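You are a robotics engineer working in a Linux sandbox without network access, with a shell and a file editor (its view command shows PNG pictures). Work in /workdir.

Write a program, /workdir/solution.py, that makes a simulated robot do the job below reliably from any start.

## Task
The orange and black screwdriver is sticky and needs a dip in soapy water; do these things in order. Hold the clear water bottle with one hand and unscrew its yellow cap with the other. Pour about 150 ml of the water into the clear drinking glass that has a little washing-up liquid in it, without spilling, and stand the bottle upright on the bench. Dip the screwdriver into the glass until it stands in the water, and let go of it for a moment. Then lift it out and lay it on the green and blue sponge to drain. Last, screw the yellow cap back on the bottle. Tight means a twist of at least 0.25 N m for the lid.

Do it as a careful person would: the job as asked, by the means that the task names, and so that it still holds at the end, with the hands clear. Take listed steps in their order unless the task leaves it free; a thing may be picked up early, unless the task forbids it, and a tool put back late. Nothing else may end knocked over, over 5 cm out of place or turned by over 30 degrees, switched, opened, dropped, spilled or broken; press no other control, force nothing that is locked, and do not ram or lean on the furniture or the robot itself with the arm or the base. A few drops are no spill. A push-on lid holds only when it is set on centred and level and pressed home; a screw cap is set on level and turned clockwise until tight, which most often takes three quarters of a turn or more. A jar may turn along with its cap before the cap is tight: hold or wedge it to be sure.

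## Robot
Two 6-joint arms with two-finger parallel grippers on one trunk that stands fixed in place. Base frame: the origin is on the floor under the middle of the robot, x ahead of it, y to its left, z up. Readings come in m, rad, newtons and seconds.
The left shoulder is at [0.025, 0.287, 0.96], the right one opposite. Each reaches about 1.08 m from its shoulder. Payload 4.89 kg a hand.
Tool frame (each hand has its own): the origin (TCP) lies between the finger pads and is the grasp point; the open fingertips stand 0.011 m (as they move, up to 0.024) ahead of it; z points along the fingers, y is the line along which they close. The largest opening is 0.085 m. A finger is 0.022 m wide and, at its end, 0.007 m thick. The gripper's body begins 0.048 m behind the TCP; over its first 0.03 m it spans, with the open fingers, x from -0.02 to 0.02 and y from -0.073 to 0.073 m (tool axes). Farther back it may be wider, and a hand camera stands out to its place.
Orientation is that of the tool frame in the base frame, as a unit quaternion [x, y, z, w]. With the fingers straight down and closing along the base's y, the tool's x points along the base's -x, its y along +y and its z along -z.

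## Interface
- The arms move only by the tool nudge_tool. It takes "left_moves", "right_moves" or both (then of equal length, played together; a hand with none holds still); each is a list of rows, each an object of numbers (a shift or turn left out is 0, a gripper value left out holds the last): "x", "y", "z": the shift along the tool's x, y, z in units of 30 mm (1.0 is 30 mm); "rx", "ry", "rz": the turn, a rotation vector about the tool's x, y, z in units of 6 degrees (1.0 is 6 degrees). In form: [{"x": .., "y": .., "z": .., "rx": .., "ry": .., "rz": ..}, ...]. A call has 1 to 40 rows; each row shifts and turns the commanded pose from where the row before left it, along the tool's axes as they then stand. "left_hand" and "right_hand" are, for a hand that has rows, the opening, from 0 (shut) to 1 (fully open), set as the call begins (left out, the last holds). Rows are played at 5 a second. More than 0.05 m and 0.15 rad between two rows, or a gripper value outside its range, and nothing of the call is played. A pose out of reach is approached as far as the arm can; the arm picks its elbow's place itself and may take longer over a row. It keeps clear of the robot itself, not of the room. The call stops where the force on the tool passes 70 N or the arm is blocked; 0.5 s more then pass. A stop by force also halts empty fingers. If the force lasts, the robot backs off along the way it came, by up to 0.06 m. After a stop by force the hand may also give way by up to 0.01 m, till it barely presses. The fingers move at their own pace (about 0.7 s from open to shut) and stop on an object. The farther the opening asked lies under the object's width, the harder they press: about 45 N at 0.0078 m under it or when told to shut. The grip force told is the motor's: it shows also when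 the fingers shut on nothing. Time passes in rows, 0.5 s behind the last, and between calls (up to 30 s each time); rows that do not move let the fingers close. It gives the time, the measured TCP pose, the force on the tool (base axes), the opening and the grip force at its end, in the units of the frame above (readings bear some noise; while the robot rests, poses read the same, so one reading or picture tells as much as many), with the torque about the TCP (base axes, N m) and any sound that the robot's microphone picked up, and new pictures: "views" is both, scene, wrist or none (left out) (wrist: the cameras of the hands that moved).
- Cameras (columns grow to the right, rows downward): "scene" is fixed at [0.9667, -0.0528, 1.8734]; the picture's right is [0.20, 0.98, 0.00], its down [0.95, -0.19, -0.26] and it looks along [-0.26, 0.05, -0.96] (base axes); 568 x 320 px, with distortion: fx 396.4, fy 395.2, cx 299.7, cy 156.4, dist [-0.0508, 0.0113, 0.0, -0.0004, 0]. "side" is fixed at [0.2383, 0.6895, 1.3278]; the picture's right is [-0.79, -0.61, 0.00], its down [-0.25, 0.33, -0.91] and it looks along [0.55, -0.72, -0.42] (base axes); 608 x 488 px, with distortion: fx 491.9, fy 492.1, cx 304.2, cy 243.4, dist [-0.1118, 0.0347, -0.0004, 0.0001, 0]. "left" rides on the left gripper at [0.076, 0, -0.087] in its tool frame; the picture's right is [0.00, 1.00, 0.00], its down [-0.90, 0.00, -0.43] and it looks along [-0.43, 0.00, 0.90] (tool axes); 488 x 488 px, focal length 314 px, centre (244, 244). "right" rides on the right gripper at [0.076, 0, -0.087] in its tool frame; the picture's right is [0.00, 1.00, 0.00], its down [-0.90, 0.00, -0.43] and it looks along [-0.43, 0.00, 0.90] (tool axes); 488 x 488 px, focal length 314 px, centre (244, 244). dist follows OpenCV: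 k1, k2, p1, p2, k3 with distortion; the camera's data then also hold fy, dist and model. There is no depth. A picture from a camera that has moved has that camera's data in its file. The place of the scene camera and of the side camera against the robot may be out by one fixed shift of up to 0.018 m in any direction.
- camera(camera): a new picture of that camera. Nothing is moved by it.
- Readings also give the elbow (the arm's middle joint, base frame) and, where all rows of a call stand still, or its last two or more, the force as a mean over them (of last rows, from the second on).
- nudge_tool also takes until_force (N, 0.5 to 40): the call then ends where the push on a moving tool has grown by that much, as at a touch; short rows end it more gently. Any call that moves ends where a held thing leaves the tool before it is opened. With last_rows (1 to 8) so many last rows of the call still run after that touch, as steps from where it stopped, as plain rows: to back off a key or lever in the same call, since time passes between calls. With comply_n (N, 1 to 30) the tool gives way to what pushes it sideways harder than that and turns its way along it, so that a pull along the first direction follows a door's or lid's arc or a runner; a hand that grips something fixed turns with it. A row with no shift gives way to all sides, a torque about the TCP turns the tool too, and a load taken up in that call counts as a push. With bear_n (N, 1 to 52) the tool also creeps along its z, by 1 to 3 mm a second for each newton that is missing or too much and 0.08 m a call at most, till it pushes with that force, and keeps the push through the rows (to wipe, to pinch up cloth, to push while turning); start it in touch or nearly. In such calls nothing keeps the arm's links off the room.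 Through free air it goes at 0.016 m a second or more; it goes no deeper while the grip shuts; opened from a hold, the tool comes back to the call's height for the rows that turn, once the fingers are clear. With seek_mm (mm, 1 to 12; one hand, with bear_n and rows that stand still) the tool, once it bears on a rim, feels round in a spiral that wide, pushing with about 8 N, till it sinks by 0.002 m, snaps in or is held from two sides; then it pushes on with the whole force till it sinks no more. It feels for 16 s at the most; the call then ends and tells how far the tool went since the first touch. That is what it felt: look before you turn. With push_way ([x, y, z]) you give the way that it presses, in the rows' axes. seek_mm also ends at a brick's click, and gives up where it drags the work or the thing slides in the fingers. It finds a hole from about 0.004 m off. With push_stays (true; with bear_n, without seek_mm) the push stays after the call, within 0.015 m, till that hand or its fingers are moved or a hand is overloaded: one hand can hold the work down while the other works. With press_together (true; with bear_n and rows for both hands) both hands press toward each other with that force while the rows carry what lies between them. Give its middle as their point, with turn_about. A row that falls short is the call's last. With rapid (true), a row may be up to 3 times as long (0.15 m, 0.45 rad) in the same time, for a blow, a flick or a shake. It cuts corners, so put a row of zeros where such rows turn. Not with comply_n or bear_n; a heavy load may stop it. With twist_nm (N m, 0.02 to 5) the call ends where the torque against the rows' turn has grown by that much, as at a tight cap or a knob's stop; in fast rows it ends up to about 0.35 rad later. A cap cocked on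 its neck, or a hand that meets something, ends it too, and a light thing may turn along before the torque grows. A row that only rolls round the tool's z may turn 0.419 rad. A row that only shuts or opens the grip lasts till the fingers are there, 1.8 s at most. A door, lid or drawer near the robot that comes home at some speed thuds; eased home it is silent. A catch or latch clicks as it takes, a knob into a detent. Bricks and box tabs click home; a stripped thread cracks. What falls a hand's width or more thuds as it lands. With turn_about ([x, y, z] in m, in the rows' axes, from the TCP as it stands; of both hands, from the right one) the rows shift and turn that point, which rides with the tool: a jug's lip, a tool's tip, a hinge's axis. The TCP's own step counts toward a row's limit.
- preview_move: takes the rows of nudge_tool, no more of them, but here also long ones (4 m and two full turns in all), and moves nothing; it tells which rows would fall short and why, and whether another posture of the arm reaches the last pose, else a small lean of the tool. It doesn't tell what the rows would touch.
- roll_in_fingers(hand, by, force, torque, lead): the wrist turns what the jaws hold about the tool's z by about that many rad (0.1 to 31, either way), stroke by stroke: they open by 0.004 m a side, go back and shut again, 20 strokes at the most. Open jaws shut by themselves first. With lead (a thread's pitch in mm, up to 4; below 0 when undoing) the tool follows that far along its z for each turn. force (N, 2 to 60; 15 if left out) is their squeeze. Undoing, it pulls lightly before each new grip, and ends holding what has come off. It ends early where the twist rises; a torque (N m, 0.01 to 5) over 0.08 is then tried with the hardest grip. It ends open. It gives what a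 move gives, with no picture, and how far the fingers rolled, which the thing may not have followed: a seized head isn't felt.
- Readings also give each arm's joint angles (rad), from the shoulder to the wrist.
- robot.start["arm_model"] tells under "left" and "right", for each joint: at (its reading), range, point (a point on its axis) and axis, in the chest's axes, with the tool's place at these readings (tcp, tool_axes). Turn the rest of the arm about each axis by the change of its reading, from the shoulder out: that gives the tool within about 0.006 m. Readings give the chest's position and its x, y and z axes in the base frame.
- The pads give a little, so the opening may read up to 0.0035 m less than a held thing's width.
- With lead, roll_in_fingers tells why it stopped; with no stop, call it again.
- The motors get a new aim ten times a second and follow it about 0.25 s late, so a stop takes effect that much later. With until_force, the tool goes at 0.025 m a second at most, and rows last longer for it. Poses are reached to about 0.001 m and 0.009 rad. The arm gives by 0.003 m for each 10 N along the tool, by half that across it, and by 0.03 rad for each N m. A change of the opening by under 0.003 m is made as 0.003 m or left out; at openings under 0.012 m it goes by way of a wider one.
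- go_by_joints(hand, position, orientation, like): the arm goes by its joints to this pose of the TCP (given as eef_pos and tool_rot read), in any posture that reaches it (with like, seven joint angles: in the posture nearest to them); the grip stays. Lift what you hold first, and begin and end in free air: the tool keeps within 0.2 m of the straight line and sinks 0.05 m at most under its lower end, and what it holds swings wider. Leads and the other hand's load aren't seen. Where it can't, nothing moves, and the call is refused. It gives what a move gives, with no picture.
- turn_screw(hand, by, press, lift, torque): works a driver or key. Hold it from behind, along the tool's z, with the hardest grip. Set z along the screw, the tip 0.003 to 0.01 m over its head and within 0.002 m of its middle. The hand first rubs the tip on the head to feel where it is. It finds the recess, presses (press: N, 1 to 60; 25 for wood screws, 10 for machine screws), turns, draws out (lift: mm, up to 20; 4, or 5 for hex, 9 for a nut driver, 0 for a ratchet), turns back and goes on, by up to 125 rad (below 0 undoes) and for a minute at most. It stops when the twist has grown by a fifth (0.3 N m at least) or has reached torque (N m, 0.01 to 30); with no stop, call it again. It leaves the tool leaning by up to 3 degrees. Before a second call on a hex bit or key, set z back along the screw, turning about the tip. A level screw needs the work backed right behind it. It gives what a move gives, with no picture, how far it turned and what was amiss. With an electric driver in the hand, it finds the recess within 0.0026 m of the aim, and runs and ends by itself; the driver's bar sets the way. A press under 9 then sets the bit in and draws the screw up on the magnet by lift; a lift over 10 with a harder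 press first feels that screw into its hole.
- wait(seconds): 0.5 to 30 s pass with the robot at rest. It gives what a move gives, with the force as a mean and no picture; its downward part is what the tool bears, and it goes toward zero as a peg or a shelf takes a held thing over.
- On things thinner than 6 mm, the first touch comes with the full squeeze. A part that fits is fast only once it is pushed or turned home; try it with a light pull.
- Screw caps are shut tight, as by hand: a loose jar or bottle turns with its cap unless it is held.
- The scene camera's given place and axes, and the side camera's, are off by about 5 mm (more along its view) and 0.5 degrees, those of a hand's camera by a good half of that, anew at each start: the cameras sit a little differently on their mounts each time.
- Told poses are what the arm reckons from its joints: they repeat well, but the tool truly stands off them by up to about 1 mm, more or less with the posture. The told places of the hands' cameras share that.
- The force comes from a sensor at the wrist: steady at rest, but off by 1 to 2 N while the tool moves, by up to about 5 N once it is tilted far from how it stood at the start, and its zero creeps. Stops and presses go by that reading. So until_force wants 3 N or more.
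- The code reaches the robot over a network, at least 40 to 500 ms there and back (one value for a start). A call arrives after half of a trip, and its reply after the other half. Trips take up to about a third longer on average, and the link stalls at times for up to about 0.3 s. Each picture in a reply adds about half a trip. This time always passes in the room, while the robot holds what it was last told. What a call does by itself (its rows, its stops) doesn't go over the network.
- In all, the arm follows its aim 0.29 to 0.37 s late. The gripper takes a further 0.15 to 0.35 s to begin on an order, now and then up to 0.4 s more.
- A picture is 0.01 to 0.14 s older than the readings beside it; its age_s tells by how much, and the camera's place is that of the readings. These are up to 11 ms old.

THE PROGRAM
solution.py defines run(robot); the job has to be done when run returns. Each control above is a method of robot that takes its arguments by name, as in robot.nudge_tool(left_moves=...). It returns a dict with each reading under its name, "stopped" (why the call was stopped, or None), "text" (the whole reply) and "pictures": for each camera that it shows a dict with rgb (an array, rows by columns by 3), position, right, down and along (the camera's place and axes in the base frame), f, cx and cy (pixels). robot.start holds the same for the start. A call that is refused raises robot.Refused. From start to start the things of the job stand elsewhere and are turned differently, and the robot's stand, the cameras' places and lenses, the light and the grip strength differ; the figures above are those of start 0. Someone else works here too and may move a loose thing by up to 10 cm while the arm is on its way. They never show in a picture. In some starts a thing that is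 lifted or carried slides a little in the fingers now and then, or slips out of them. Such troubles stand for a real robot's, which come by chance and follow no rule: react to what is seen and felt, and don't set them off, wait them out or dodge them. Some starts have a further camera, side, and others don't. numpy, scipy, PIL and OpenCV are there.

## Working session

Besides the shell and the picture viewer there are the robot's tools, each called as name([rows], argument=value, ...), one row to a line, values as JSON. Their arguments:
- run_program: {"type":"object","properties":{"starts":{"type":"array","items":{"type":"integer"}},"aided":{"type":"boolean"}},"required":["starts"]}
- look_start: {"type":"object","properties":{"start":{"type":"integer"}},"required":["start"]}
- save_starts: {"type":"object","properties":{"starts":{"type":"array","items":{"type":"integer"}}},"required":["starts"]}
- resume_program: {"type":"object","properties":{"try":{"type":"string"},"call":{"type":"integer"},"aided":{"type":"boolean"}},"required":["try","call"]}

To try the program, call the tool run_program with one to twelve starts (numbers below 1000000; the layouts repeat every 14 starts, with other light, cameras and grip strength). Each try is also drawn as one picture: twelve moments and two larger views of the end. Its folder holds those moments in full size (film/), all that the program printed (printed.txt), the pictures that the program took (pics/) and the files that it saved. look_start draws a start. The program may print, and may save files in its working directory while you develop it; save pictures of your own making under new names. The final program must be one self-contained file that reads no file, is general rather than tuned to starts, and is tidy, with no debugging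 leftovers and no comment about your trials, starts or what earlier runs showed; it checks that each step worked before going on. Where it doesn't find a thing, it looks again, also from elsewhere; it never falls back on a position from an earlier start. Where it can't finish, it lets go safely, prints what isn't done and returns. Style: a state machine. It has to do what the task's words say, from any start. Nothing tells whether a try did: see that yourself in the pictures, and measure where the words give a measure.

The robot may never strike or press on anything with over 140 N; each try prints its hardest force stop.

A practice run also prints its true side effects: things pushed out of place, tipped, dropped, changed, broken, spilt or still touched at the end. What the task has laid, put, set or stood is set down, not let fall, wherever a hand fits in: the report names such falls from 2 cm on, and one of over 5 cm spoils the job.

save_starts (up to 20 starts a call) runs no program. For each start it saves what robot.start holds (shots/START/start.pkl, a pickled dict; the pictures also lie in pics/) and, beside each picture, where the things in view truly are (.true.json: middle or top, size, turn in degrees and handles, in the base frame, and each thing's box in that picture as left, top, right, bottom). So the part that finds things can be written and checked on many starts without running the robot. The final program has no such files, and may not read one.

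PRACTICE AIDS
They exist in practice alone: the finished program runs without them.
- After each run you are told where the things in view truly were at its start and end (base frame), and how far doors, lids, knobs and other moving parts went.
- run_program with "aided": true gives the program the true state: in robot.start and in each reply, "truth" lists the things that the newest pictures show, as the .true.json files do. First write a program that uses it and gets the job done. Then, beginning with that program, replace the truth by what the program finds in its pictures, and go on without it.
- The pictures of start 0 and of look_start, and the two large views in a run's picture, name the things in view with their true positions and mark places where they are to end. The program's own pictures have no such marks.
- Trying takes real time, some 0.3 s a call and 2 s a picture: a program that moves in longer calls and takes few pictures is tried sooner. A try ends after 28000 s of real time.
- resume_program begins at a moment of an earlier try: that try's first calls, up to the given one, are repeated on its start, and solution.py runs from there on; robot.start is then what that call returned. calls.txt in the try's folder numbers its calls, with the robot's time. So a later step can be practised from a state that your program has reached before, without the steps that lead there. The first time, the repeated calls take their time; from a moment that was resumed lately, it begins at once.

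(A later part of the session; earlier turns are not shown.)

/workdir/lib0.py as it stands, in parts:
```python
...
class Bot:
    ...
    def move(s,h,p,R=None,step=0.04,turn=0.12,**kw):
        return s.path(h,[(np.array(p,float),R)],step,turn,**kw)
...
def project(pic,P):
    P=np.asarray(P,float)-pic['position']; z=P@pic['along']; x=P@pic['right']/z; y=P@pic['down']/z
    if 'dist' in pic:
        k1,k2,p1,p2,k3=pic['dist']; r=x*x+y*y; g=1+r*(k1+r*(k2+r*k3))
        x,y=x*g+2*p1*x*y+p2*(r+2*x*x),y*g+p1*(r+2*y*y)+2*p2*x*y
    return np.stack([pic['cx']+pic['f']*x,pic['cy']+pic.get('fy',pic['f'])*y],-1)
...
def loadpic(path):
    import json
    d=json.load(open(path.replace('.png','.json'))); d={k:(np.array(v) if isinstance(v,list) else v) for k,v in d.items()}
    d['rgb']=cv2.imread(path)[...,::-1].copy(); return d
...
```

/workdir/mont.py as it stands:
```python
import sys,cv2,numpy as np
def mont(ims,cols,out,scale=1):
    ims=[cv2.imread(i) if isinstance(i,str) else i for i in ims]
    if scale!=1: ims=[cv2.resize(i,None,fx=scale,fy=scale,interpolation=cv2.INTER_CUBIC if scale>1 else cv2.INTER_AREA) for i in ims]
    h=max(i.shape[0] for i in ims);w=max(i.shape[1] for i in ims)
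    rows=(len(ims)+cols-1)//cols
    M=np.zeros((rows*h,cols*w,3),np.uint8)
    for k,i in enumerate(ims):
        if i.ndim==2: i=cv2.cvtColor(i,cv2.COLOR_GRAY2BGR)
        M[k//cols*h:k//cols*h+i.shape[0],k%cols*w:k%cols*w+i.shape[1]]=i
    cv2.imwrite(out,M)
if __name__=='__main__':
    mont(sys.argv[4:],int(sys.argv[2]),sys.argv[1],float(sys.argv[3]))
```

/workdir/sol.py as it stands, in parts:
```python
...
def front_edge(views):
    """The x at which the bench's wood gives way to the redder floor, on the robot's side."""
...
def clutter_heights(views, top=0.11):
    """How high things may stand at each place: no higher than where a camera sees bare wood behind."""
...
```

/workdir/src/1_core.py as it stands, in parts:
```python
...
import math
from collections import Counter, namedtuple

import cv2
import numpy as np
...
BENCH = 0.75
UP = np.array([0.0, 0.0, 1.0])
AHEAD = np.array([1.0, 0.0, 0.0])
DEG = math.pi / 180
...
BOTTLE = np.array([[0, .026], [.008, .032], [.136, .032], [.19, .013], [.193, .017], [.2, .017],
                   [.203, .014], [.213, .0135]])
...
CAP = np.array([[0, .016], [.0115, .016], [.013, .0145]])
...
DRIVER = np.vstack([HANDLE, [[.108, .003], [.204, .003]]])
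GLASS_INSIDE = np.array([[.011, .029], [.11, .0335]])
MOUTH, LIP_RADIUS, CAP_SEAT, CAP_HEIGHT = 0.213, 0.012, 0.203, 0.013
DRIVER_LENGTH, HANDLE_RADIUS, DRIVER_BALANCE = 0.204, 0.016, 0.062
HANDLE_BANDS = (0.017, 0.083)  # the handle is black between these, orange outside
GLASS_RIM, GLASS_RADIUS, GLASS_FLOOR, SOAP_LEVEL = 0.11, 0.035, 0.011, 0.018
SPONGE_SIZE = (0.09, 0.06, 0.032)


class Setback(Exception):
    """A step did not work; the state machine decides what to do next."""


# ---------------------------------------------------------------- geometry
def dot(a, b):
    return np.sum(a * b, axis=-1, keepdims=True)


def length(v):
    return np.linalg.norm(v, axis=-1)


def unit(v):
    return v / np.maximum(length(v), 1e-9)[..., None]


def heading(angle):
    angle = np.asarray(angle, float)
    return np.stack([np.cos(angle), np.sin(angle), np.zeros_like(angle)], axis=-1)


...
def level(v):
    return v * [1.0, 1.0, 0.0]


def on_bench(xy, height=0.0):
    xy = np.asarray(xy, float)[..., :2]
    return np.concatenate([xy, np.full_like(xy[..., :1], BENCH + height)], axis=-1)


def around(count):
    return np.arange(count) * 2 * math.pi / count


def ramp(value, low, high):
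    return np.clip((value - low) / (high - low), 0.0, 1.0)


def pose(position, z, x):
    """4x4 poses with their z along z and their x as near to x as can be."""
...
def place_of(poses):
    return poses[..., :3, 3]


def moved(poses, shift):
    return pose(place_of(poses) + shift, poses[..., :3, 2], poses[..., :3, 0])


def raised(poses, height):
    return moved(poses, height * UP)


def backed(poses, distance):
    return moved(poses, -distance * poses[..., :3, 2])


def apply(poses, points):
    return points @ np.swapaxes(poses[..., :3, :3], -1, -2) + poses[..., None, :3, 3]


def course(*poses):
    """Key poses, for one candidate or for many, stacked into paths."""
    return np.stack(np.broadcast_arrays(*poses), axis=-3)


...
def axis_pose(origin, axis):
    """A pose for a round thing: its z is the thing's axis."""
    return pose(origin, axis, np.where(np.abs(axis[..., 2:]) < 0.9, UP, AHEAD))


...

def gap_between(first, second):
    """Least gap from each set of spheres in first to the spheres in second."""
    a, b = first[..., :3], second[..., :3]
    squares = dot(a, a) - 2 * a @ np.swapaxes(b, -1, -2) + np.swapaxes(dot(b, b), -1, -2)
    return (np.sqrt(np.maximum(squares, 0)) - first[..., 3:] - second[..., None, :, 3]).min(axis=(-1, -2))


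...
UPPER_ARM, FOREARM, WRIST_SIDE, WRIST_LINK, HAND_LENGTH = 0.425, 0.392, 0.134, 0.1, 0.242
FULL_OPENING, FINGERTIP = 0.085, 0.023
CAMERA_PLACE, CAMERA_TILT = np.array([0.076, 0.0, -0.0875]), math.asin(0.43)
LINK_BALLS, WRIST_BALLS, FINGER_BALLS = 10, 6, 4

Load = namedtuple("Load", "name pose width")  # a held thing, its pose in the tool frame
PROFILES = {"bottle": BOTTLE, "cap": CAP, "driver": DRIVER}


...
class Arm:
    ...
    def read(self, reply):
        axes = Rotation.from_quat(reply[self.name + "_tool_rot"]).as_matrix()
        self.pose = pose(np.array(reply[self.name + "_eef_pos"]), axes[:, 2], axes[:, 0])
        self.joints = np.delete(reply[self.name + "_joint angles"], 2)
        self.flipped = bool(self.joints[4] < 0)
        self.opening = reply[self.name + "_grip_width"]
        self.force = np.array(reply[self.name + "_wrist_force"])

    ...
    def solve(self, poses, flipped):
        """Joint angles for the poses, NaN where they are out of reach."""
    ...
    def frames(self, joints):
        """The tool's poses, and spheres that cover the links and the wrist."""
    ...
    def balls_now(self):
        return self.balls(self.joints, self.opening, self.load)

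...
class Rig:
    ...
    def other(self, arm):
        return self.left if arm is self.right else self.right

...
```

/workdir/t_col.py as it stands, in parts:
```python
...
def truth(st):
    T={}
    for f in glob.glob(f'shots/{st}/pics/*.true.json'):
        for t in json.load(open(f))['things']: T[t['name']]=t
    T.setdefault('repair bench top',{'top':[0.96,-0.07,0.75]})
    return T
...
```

```bash
cd /workdir && python3 -c "
from t_col import truth
import json
for st in range(14):
    T=truth(st)
    print(st, 'edge %.3f'%(T['repair bench top']['top'][0]-0.375), *[f\"{k[:6]} {T[k]['centre'][0]:.3f},{T[k]['centre'][1]:.3f}\"+(f\" y{T[k].get('yaw',0):.0f}\" if k in('sponge','cross screwdriver') else '') for k in ('water bottle','drinking glass','cross screwdriver','sponge')], sep=' | ')
print(json.dumps(truth(0)))
" && python3 - <<'E'
import pickle,glob
from mont import mont
ims=[]
for st in (0,4,5,8):
    ims+= [p['rgb'][...,::-1].copy() for p in pickle.load(open(f'/workdir/runs/007_start{st}/survey.pkl','rb'))[1]]
mont(ims,3,'/workdir/v/a.png',0.9)
E
```

```text
0 | edge 0.635 | water  0.816,0.039 | drinki 0.871,-0.215 | cross  0.737,-0.384 y3 | sponge 0.849,0.367 y0
1 | edge 0.585 | water  0.719,0.374 | drinki 0.722,0.049 | cross  0.733,-0.352 y-94 | sponge 0.614,0.402 y0
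2 | edge 0.585 | water  0.765,0.049 | drinki 0.661,-0.035 | cross  0.779,-0.346 y-5 | sponge 0.675,0.251 y0
3 | edge 0.585 | water  0.673,0.114 | drinki 0.795,0.015 | cross  0.670,-0.482 y61 | sponge 0.778,0.366 y0
4 | edge 0.585 | water  0.613,-0.120 | drinki 0.801,-0.139 | cross  0.847,-0.401 y-92 | sponge 0.755,0.381 y0
5 | edge 0.635 | water  0.824,0.109 | drinki 0.881,-0.206 | cross  0.782,-0.572 y157 | sponge 0.772,0.256 y0
6 | edge 0.585 | water  0.606,0.185 | drinki 0.756,-0.038 | cross  0.660,-0.378 y152 | sponge 0.770,0.517 y0
7 | edge 0.585 | water  0.753,0.303 | drinki 0.795,-0.005 | cross  0.699,-0.493 y61 | sponge 0.688,0.502 y0
8 | edge 0.585 | water  0.717,0.088 | drinki 0.797,-0.182 | cross  0.753,-0.076 y168 | sponge 0.801,0.425 y0
9 | edge 0.585 | water  0.779,0.077 | drinki 0.790,-0.205 | cross  0.680,-0.339 y-9 | sponge 0.790,0.298 y0
10 | edge 0.585 | water  0.631,0.225 | drinki 0.690,-0.219 | cross  0.778,-0.372 y-33 | sponge 0.727,0.061 y0
11 | edge 0.635 | water  0.714,0.102 | drinki 0.851,-0.066 | cross  0.857,-0.336 y-139 | sponge 0.701,0.351 y0
12 | edge 0.635 | water  0.680,0.235 | drinki 0.783,0.078 | cross  0.722,-0.472 y-56 | sponge 0.732,0.393 y0
13 | edge 0.585 | water  0.622,0.032 | drinki 0.691,-0.252 | cross  0.722,-0.431 y106 | sponge 0.636,0.387 y0
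{"water bottle": {"name": "water bottle", "centre": [0.816, 0.039, 0.856], "size": [0.064, 0.064, 0.213], "yaw": 134.0, "tilt": 0, "foot_top_z": [0.75, 0.963], "box": [149, 283, 201, 383]}, "drinking glass": {"name": "drinking glass", "centre": [0.871, -0.215, 0.805], "size": [0.072, 0.07, 0.11], "yaw": -4.0, "tilt": 0, "foot_top_z": [0.75, 0.86], "box": [6, 307, 77, 375]}, "repair bench top": {"name": "repair bench top", "top": [1.01, -0.07, 0.75], "size": [0.7, 1.34], "yaw": 0.0}, "cross screwdriver": {"name": "cross screwdriver", "centre": [0.737, -0.384, 0.765], "size": [0.204, 0.034, 0.031], "yaw": 3.0, "tilt": 0, "foot_top_z": [0.75, 0.781], "handles": [[0.681, -0.387, 0.765]]}, "sponge": {"name": "sponge", "centre": [0.849, 0.367, 0.766], "corners": [[0.865, 0.418, 0.753], [0.808, 0.402, 0.753], [0.833, 0.316, 0.767], [0.89, 0.332, 0.753]], "top_z": 0.782, "box": [325, 293, 374, 337]}, "lid": {"name": "lid", "centre": [0.816, 0.039, 0.96], "size": [0.032, 0.032, 0.013], "yaw": 134.0, "tilt": 0, "foot_top_z": [0.953, 0.966], "box": [146, 375, 171, 398]}}
```

View /workdir/v/a.png

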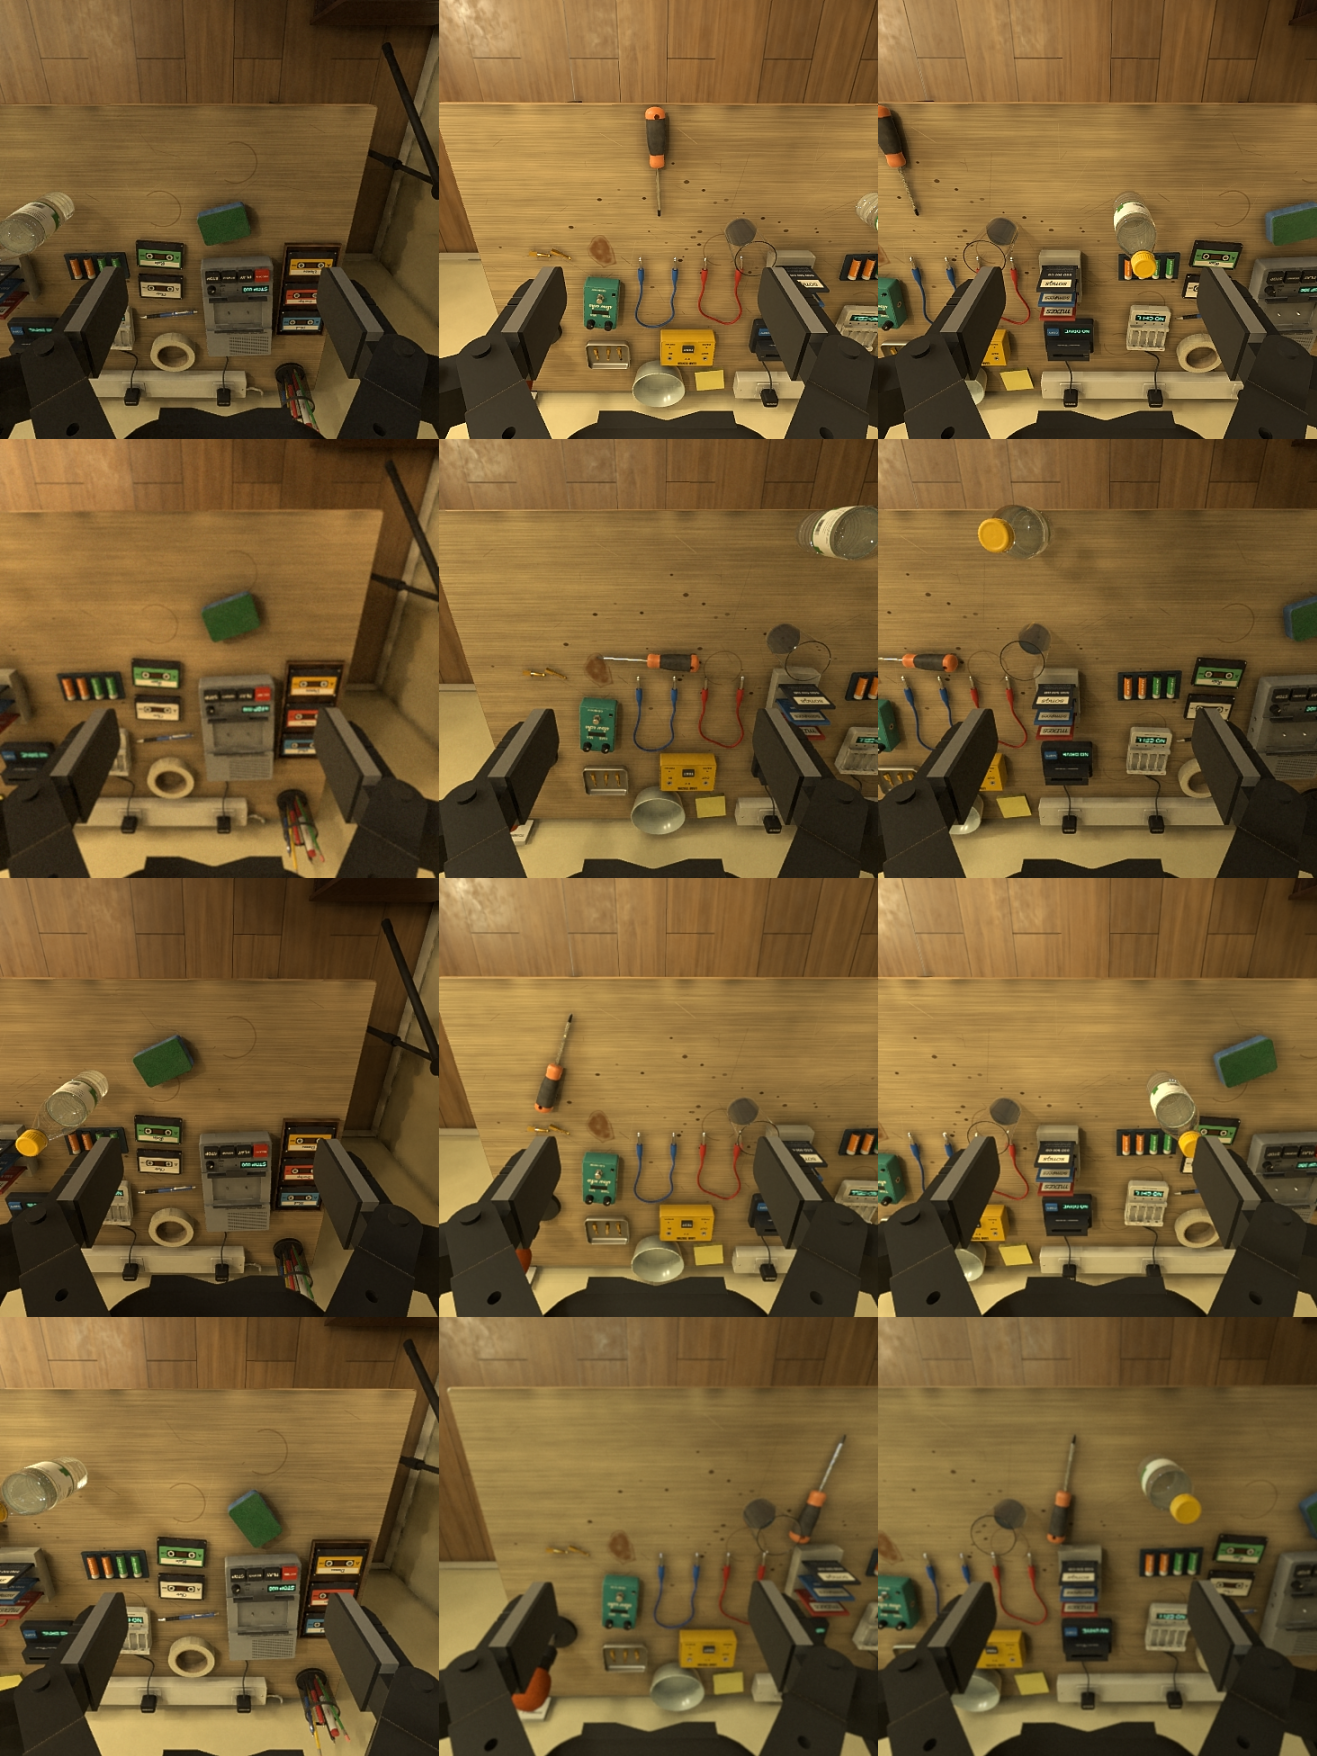

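```bash
cd /workdir && ls runs/006_start9/pics | grep right.png | tr '\n' ' ' && python3 - <<'E'
import glob
from mont import mont
from lib0 import *
fs=sorted(glob.glob('/workdir/runs/006_start9/pics/*_right.png'))
fs=[f for f in fs if 77<=int(f.split('/')[-1][:3])<=123]
print(len(fs))
sel=[fs[i] for i in np.linspace(0,len(fs)-1,12).round().astype(int)]
ims=[]
for f in sel:
    p=loadpic(f); uv=project(p,np.array([[0.79,-0.205,0.82]]))[0].astype(int)
    im=cv2.imread(f); ims.append(im[max(0,uv[1]-130):uv[1]+170,max(0,uv[0]-130):uv[0]+130][::-1,::-1].copy())
    print(f[-13:],p['position'].round(3),p['along'].round(2),uv)
mont(ims,6,'/workdir/v/a.png',1.2)
E
python3 -c "
import pickle,numpy as np
s=pickle.load(open('/workdir/shots/0/start.pkl','rb')); print(np.array(s['arm_model']['left']['range']).round(2).tolist(), np.array(s['arm_model']['right']['range']).round(2).tolist()); print([k for k in s])"
```

```text
077_right.png 081_right.png 083_right.png 086_right.png 088_right.png 090_right.png 093_right.png 095_right.png 097_right.png 100_right.png 102_right.png 104_right.png 106_right.png 109_right.png 111_right.png 113_right.png 115_right.png 118_right.png 120_right.png 123_right.png 20
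077_right.png [ 0.649 -0.354  0.899] [ 0.66  0.7  -0.28] [243 218]
083_right.png [ 0.649 -0.354  0.899] [ 0.66  0.7  -0.28] [243 218]
086_right.png [ 0.649 -0.354  0.899] [ 0.66  0.7  -0.28] [243 218]
090_right.png [ 0.649 -0.354  0.899] [ 0.66  0.7  -0.28] [243 218]
095_right.png [ 0.649 -0.354  0.899] [ 0.66  0.7  -0.28] [243 218]
100_right.png [ 0.649 -0.354  0.899] [ 0.66  0.7  -0.28] [243 218]
102_right.png [ 0.649 -0.354  0.899] [ 0.66  0.7  -0.28] [243 218]
106_right.png [ 0.649 -0.354  0.899] [ 0.66  0.7  -0.28] [243 218]
111_right.png [ 0.649 -0.354  0.899] [ 0.66  0.7  -0.28] [243 218]
115_right.png [ 0.649 -0.354  0.899] [ 0.66  0.7  -0.28] [243 218]
118_right.png [ 0.649 -0.354  0.899] [ 0.66  0.7  -0.28] [243 218]
123_right.png [ 0.649 -0.354  0.9  ] [ 0.66  0.7  -0.28] [243 218]
[[-2.97, 2.97], [-1.66, 1.95], [0.0, 0.0], [0.03, 2.86], [-1.15, 4.76], [-2.97, 2.97], [-3.05, 3.05]] [[-2.97, 2.97], [-1.66, 1.95], [0.0, 0.0], [0.03, 2.86], [-1.15, 4.76], [-2.97, 2.97], [-3.05, 3.05]]
['stopped', 'text', 't', 'left_eef_pos', 'left_tool_rot', 'left_wrist_force', 'left_ft_torque', 'left_grip_width', 'left_finger_force', 'left_joint angles', 'left_elbow', 'right_eef_pos', 'right_tool_rot', 'right_wrist_force', 'right_ft_torque', 'right_grip_width', 'right_finger_force', 'right_joint angles', 'right_elbow', 'chest position', 'chest axes', 'pictures', 'arm_model']
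```

View /workdir/v/a.png

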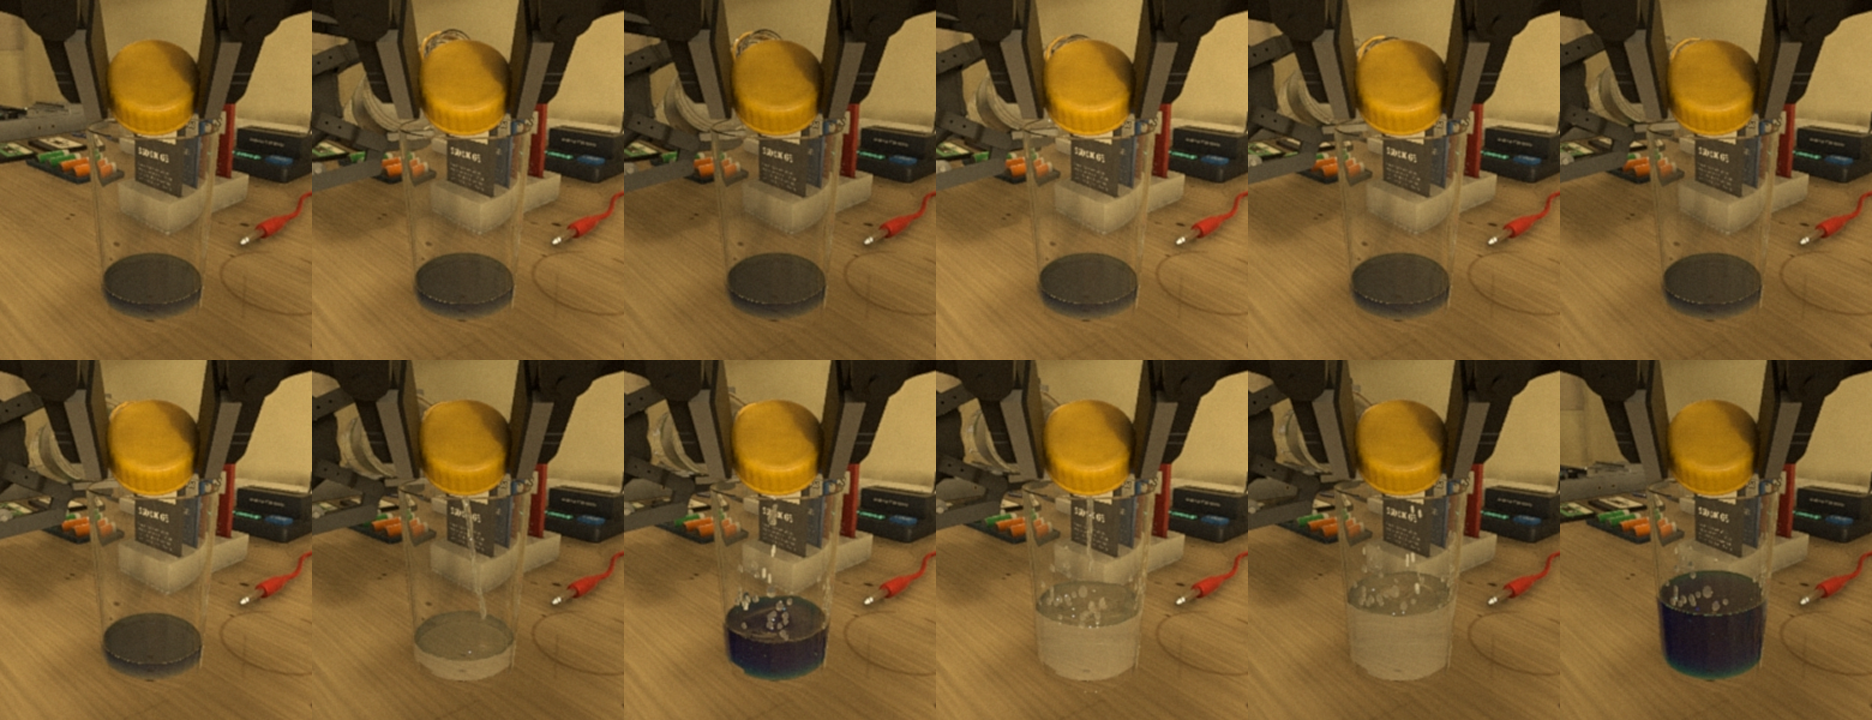

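```bash
cd /workdir && cat > src/3_bench.py <<'E'
# ---------------------------------------------------------------- the bench and the planner

VOXEL = 2 * GRID_STEP
NO_BALLS = np.array([[0.0, 0.0, -9.0, 0.0]])
Plan = namedtuple("Plan", "risk arm flipped path index balls")


def posts_of(name, placed):
    """Upright cylinders (x, y, top, radius) that cover a thing."""
    if name == "sponge":
        tops = apply(placed, np.array([[x, 0.0, SPONGE_SIZE[2]] for x in (-0.02, 0.02)]))
        return np.column_stack([tops, [0.038, 0.038]])
    profile = PROFILES[name]
    along = np.linspace(0, profile[-1, 0], math.ceil(profile[-1, 0] / 0.02) + 1)
    radii = np.interp(along, *profile.T)
    tops = apply(placed, np.outer(along, UP)) + np.outer(radii, UP) * length(level(placed[:3, 2]))
    return np.column_stack([tops, radii])


def gaps_to_posts(balls, posts):
    beside = np.hypot(balls[..., 0, None] - posts[:, 0], balls[..., 1, None] - posts[:, 1]) - posts[:, 3]
    above = balls[..., 2, None] - posts[:, 2]
    outside = np.hypot(np.maximum(beside, 0), np.maximum(above, 0))
    return (outside + np.minimum(np.maximum(beside, above), 0)).min(axis=-1) - balls[..., 3]


def hazard(gaps):
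    """A cost for passing this close to something."""
    return np.where(gaps > -0.004, np.exp(-np.maximum(gaps, -0.004) / 0.008), math.inf)


def safest(plans):
    return min((plan for plan in plans if plan is not None), key=lambda plan: plan.risk, default=None)


class Bench:
    """What stands where, and which ways that leaves open for an arm."""

    def __init__(self, rig):
        self.rig = rig
        self.things = {}
        self.edge = None
        self.room = None

    def chart(self, views):
        """Find the front edge, and how far each place is from the things that the job leaves alone."""
        self.edge = front_edge(views)
        heights = clutter_heights(views, self.things) * (GRID[..., 0] > self.edge + 0.015)
        heights = ndimage.maximum_filter(heights, 2)[1::2, 1::2]
        free = heights[..., None] < (np.arange(40) + 0.5) * VOXEL
        self.room = (ndimage.distance_transform_edt(free) - 0.5) * VOXEL

    def spots(self, step=0.04):
        """Places on the front part of the bench."""
        return on_bench(list(itertools.product(self.edge + np.arange(0.055, 0.3, step), np.arange(-0.52, 0.5, step))))

    def gaps(self, balls, near=()):
        """The room round each sphere. The fingers and what they hold may touch what is named in near."""
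        gaps = np.full(balls.shape[:-1], 1.0)
        if self.room is not None:
            cells = (balls[..., :3] - GRID[0, 0] - VOXEL / 4) / VOXEL
            gaps = ndimage.map_coordinates(self.room, np.moveaxis(cells, -1, 0), order=1, mode="nearest") - balls[..., 3]
        rooms = {name: gaps_to_posts(balls, posts_of(name, placed)) for name, placed in self.things.items()}
        rooms["bench"] = balls[..., 2] - balls[..., 3] - BENCH
        for name, room in rooms.items():
            part = slice(FIRST_PAD if name in near else None)
            gaps[..., part] = np.minimum(gaps[..., part], room[..., part])
        return gaps

    def plan(self, arm, flipped, paths, opening, load=None, near=(), others=None, costs=0.0):
        """The least risky of the paths, or None. Others are spheres to shun in place of the other arm."""
        joints = arm.solve(paths, flipped)
        freedom = arm.freedom(joints).min(axis=1)
        jumps = np.abs(np.diff(joints, axis=1)).max(axis=(1, 2), initial=0)
        usable = np.flatnonzero((freedom > 0) & (jumps < 1.8) & np.isfinite(costs))
        if not len(usable):
            return None
        others = self.rig.other(arm).balls_now() if others is None else others
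        balls = arm.balls(joints[usable], opening, load)
        gaps = np.minimum(self.gaps(balls, near), gaps_between(balls, others) - 0.015)
        risks = (hazard(gaps.min(axis=1)).sum(axis=1) + 2 * np.exp(-freedom[usable] / 0.01)
                 + 0.02 * np.abs(joints[usable, 0] - arm.joints).sum(axis=1)
                 + np.broadcast_to(costs, len(paths))[usable])
        best = np.argmin(risks)
        if math.isinf(risks[best]):
            return None
        return Plan(risks[best], arm, flipped, paths[usable[best]], usable[best], balls[best].reshape(-1, 4))

    def route(self, arm, goal, near=()):
        """Poses that lead to the goal: up and back as far as is needed, across, and down again."""
        def detours(end):
            inward = unit(level(arm.base - place_of(end)))
            return moved(end, np.array([lift * UP + pull * inward for pull in (0, 0.12)
                                        for lift in (0, 0.05, 0.12, 0.24)]))

        ways = course(arm.pose, detours(arm.pose)[:, None], detours(goal)[None], goal).reshape(-1, 4, 4, 4)
        shares = np.concatenate([np.linspace(0, 1, 5)[1:], np.linspace(1, 2, 21)[1:], np.linspace(2, 3, 5)[1:]])
        blend = np.maximum(0, 1 - np.abs(shares[:, None] - np.arange(4)))
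        joints = arm.solve(ways, arm.flipped)
        reachable = np.isfinite(joints).all(axis=(1, 2))
        turned, _ = arm.frames(blend @ joints[reachable])
        paths = moved(turned, blend @ place_of(ways[reachable]) - place_of(turned))
        joints = arm.solve(paths, arm.flipped)
        smooth = (arm.freedom(joints) > -0.005).all(axis=1) & (np.abs(np.diff(joints, axis=1)) < 0.7).all(axis=(1, 2))
        if not smooth.any():
            raise Setback(f"the {arm.name} hand cannot reach its goal")
        paths, balls = paths[smooth], arm.balls(joints[smooth], arm.opening, arm.load)

        def room_of(spheres):
            return np.minimum(self.gaps(spheres, near), gaps_between(spheres, self.rig.other(arm).balls_now()) - 0.015)

        gaps = room_of(balls)
        steps = length(np.diff(place_of(paths), axis=1, prepend=np.broadcast_to(place_of(arm.pose), (len(paths), 1, 3))))
        costs = steps.sum(axis=1) + (np.exp(-gaps / 0.01).sum(axis=2) * (steps + 0.005)).sum(axis=1) * 20
        best = np.argmin(costs)
        if (gaps[best] < np.minimum(room_of(arm.balls_now()), gaps[best, -1]).clip(max=0) - 0.004).any():
            raise Setback(f"there is no free way for the {arm.name} hand")
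        return paths[best]


# Paths for each kind of move. Those named after a thing are poses of that thing, not of the tool.

HOLD_HEIGHT, CAP_GRIP_HEIGHT = 0.095, 0.0245
BOTTLE_GRIP = np.linalg.inv(pose(HOLD_HEIGHT * UP, AHEAD, UP))
CAP_GRIP = np.linalg.inv(pose(CAP_GRIP_HEIGHT * UP, -UP, AHEAD))


def spun(placed, angles):
    """The poses of a round thing turned about its own axis."""
    return placed @ pose(np.zeros(3), UP, heading(angles))


def holding(poses, grip):
    """The tool's poses for a thing's poses."""
    return poses @ np.linalg.inv(grip)


def side_approach(tool):
    """The hand comes in a little high, so that its camera keeps the bottle's neck in view."""
    return course(raised(backed(tool, 0.13), 0.04), raised(backed(tool, 0.062), 0.03), tool)


def cap_approach(place):
    """From above, with half a turn on the way, so that the camera sees the place from both sides."""
    yaws = around(8)[:, None] + np.array([0, 0.5, 1, 1]) * math.pi
    heights = CAP_GRIP_HEIGHT + np.array([0.06, 0.06, 0.06, 0.0])
    return pose(place + np.outer(heights, UP), -UP, heading(yaws))


def driver_grips():
    """Ways to hold the handle such that the fingertips clear what it lies on, each with a cost."""
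    for along, tilt, side in itertools.product((0.052, 0.066), np.array([-45, -25, 0, 25, 45]) * DEG, (1, -1)):
        way = np.array([-math.cos(tilt), 0.0, math.sin(tilt)])
        depth = FINGERTIP - (HANDLE_RADIUS - 0.003 - FINGER_WIDTH / 2 * abs(math.sin(tilt))) / math.cos(tilt)
        cost = 0.8 * tilt ** 2 + 20 * abs(along - DRIVER_BALANCE)
        yield cost, np.linalg.inv(pose(along * UP - depth * way, way, side * UP))


def driver_into(glass):
    """Tip first down to the floor, leaning nearly as it will when it rests on the rim."""
    leans = heading(around(12))
    axes = -math.cos(15 * DEG) * UP - math.sin(15 * DEG) * leans
    tips = place_of(glass) + GLASS_FLOOR * UP - 0.015 * leans
    standing = spun(axis_pose(tips - DRIVER_LENGTH * axes, axes)[:, None], around(12)).reshape(-1, 4, 4)
    return course(backed(standing, 0.135), backed(standing, 0.06), standing)


def driver_onto(places, yaws):
    """Level, from above, with its balance over the place."""
    axes = heading(yaws)
    lying = axis_pose(places[:, None] + HANDLE_RADIUS * UP - (DRIVER_BALANCE + 0.014) * axes, axes).reshape(-1, 4, 4)
    return course(raised(lying, 0.09), raised(lying, 0.03), lying)


def bottle_pouring(glass, way, side, tilts):
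    """The bottle leaning toward way by each of the tilts, its lip as low over the glass as is safe."""
    tilts = np.asarray(tilts, float)[:, None]
    short = 0.008 + 0.11 * ramp(-tilts, -FIRST_TILT, 0.0)
    along = np.linspace(0, MOUTH, 60)
    back, bulge = along - MOUTH, np.interp(along, *BOTTLE.T) - LIP_RADIUS
    ahead, up = back * np.sin(tilts) + bulge * np.cos(tilts), back * np.cos(tilts) - bulge * np.sin(tilts)
    floor = 0.02 + (GLASS_RIM - 0.008) * ramp(ahead - short, -GLASS_RADIUS - 0.025, -GLASS_RADIUS - 0.012)
    lips = place_of(glass) - short * way + (floor - up).max(axis=1, keepdims=True) * UP
    axes, undersides = np.sin(tilts) * way + np.cos(tilts) * UP, np.cos(tilts) * way - np.sin(tilts) * UP
    return pose(lips - MOUTH * axes - LIP_RADIUS * undersides, axes, side * np.cross(UP, way))


def viewpoints(target, distance, pitches):
    """Tool poses from which the hand's camera looks at the target, from all round, either way up."""
    yaws, pitches, ups = (each.ravel()[:, None] for each in np.meshgrid(around(24), pitches, (1, -1)))
    alongs = heading(yaws[:, 0]) * np.cos(pitches) - np.sin(pitches) * UP
    mount = pose(CAMERA_PLACE, np.array([-math.sin(CAMERA_TILT), 0.0, math.cos(CAMERA_TILT)]), AHEAD)
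    return holding(pose(target - distance * alongs, alongs, ups * UP), mount), alongs


def bottle_capacity(tilts):
    """How much the bottle keeps at each tilt."""
    along = np.arange(0.002, MOUTH, 0.002)[:, None]
    radii, across = np.interp(along, *BOTTLE.T) - 0.001, np.arange(-0.032, 0.032, 0.0005)
    cells = 2 * np.sqrt(np.maximum(radii ** 2 - across ** 2, 0)) * 0.002 * 0.0005 * 1e6
    return np.array([cells[(along - MOUTH) * math.cos(tilt) < (across - LIP_RADIUS) * math.sin(tilt)].sum()
                     for tilt in tilts])


def glass_volume(surface):
    """How much the glass holds between the soap's level and that height."""
    low, high = np.interp([SOAP_LEVEL, surface], *GLASS_INSIDE.T)
    return 1e6 * math.pi * (surface - SOAP_LEVEL) * (low ** 2 + low * high + high ** 2) / 3


E
python3 - <<'E'
import re
p='/workdir/src/1_core.py'; s=open(p).read()
s=s.replace('''def gap_between(first, second):
    """Least gap from each set of spheres in first to the spheres in second."""
    a, b = first[..., :3], second[..., :3]
    squares = dot(a, a) - 2 * a @ np.swapaxes(b, -1, -2) + np.swapaxes(dot(b, b), -1, -2)
    return (np.sqrt(np.maximum(squares, 0)) - first[..., 3:] - second[..., None, :, 3]).min(axis=(-1, -2))
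''','''def gaps_between(balls, others):
    """The gap from each of the spheres to the nearest of the others."""
    a, b = balls[..., :3], others[:, :3]
    squares = dot(a, a) - 2 * a @ b.T + dot(b, b).T
    return (np.sqrt(np.maximum(squares, 0)) - others[:, 3]).min(axis=-1) - balls[..., 3]
''')
s=s.replace("FULL_OPENING, FINGERTIP = 0.085, 0.023","FULL_OPENING, FINGERTIP, FINGER_WIDTH = 0.085, 0.023, 0.022")
s=s.replace("LINK_BALLS, WRIST_BALLS, FINGER_BALLS = 10, 6, 4","FIRST_PAD = 27  # among an arm's spheres, the finger pads and the held thing come from here on")
s=s.replace('''PROFILES = {"bottle": BOTTLE, "cap": CAP, "driver": DRIVER}\n''','')
s=s.replace('''SPONGE_SIZE = (0.09, 0.06, 0.032)
''','''SPONGE_SIZE = (0.09, 0.06, 0.032)
GLASS = np.array([[0, GLASS_RADIUS - 0.003], [GLASS_RIM, GLASS_RADIUS + 0.001]])
PROFILES = {"bottle": BOTTLE, "cap": CAP, "driver": DRIVER, "glass": GLASS}

WANTED, TIGHTENING_TORQUE = 150.0, 0.45
FIRST_TILT, LAST_TILT = 45 * DEG, 106 * DEG
''')
s=s.replace("DRIVER_BALANCE = 0.204, 0.016, 0.062","DRIVER_BALANCE = 0.204, 0.016, 0.058")
s=s.replace("from collections import Counter, namedtuple\n","from collections import Counter, namedtuple\nfrom enum import Enum\n")
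open(p,'w').write(s)
E
```

```text
(no output)
```

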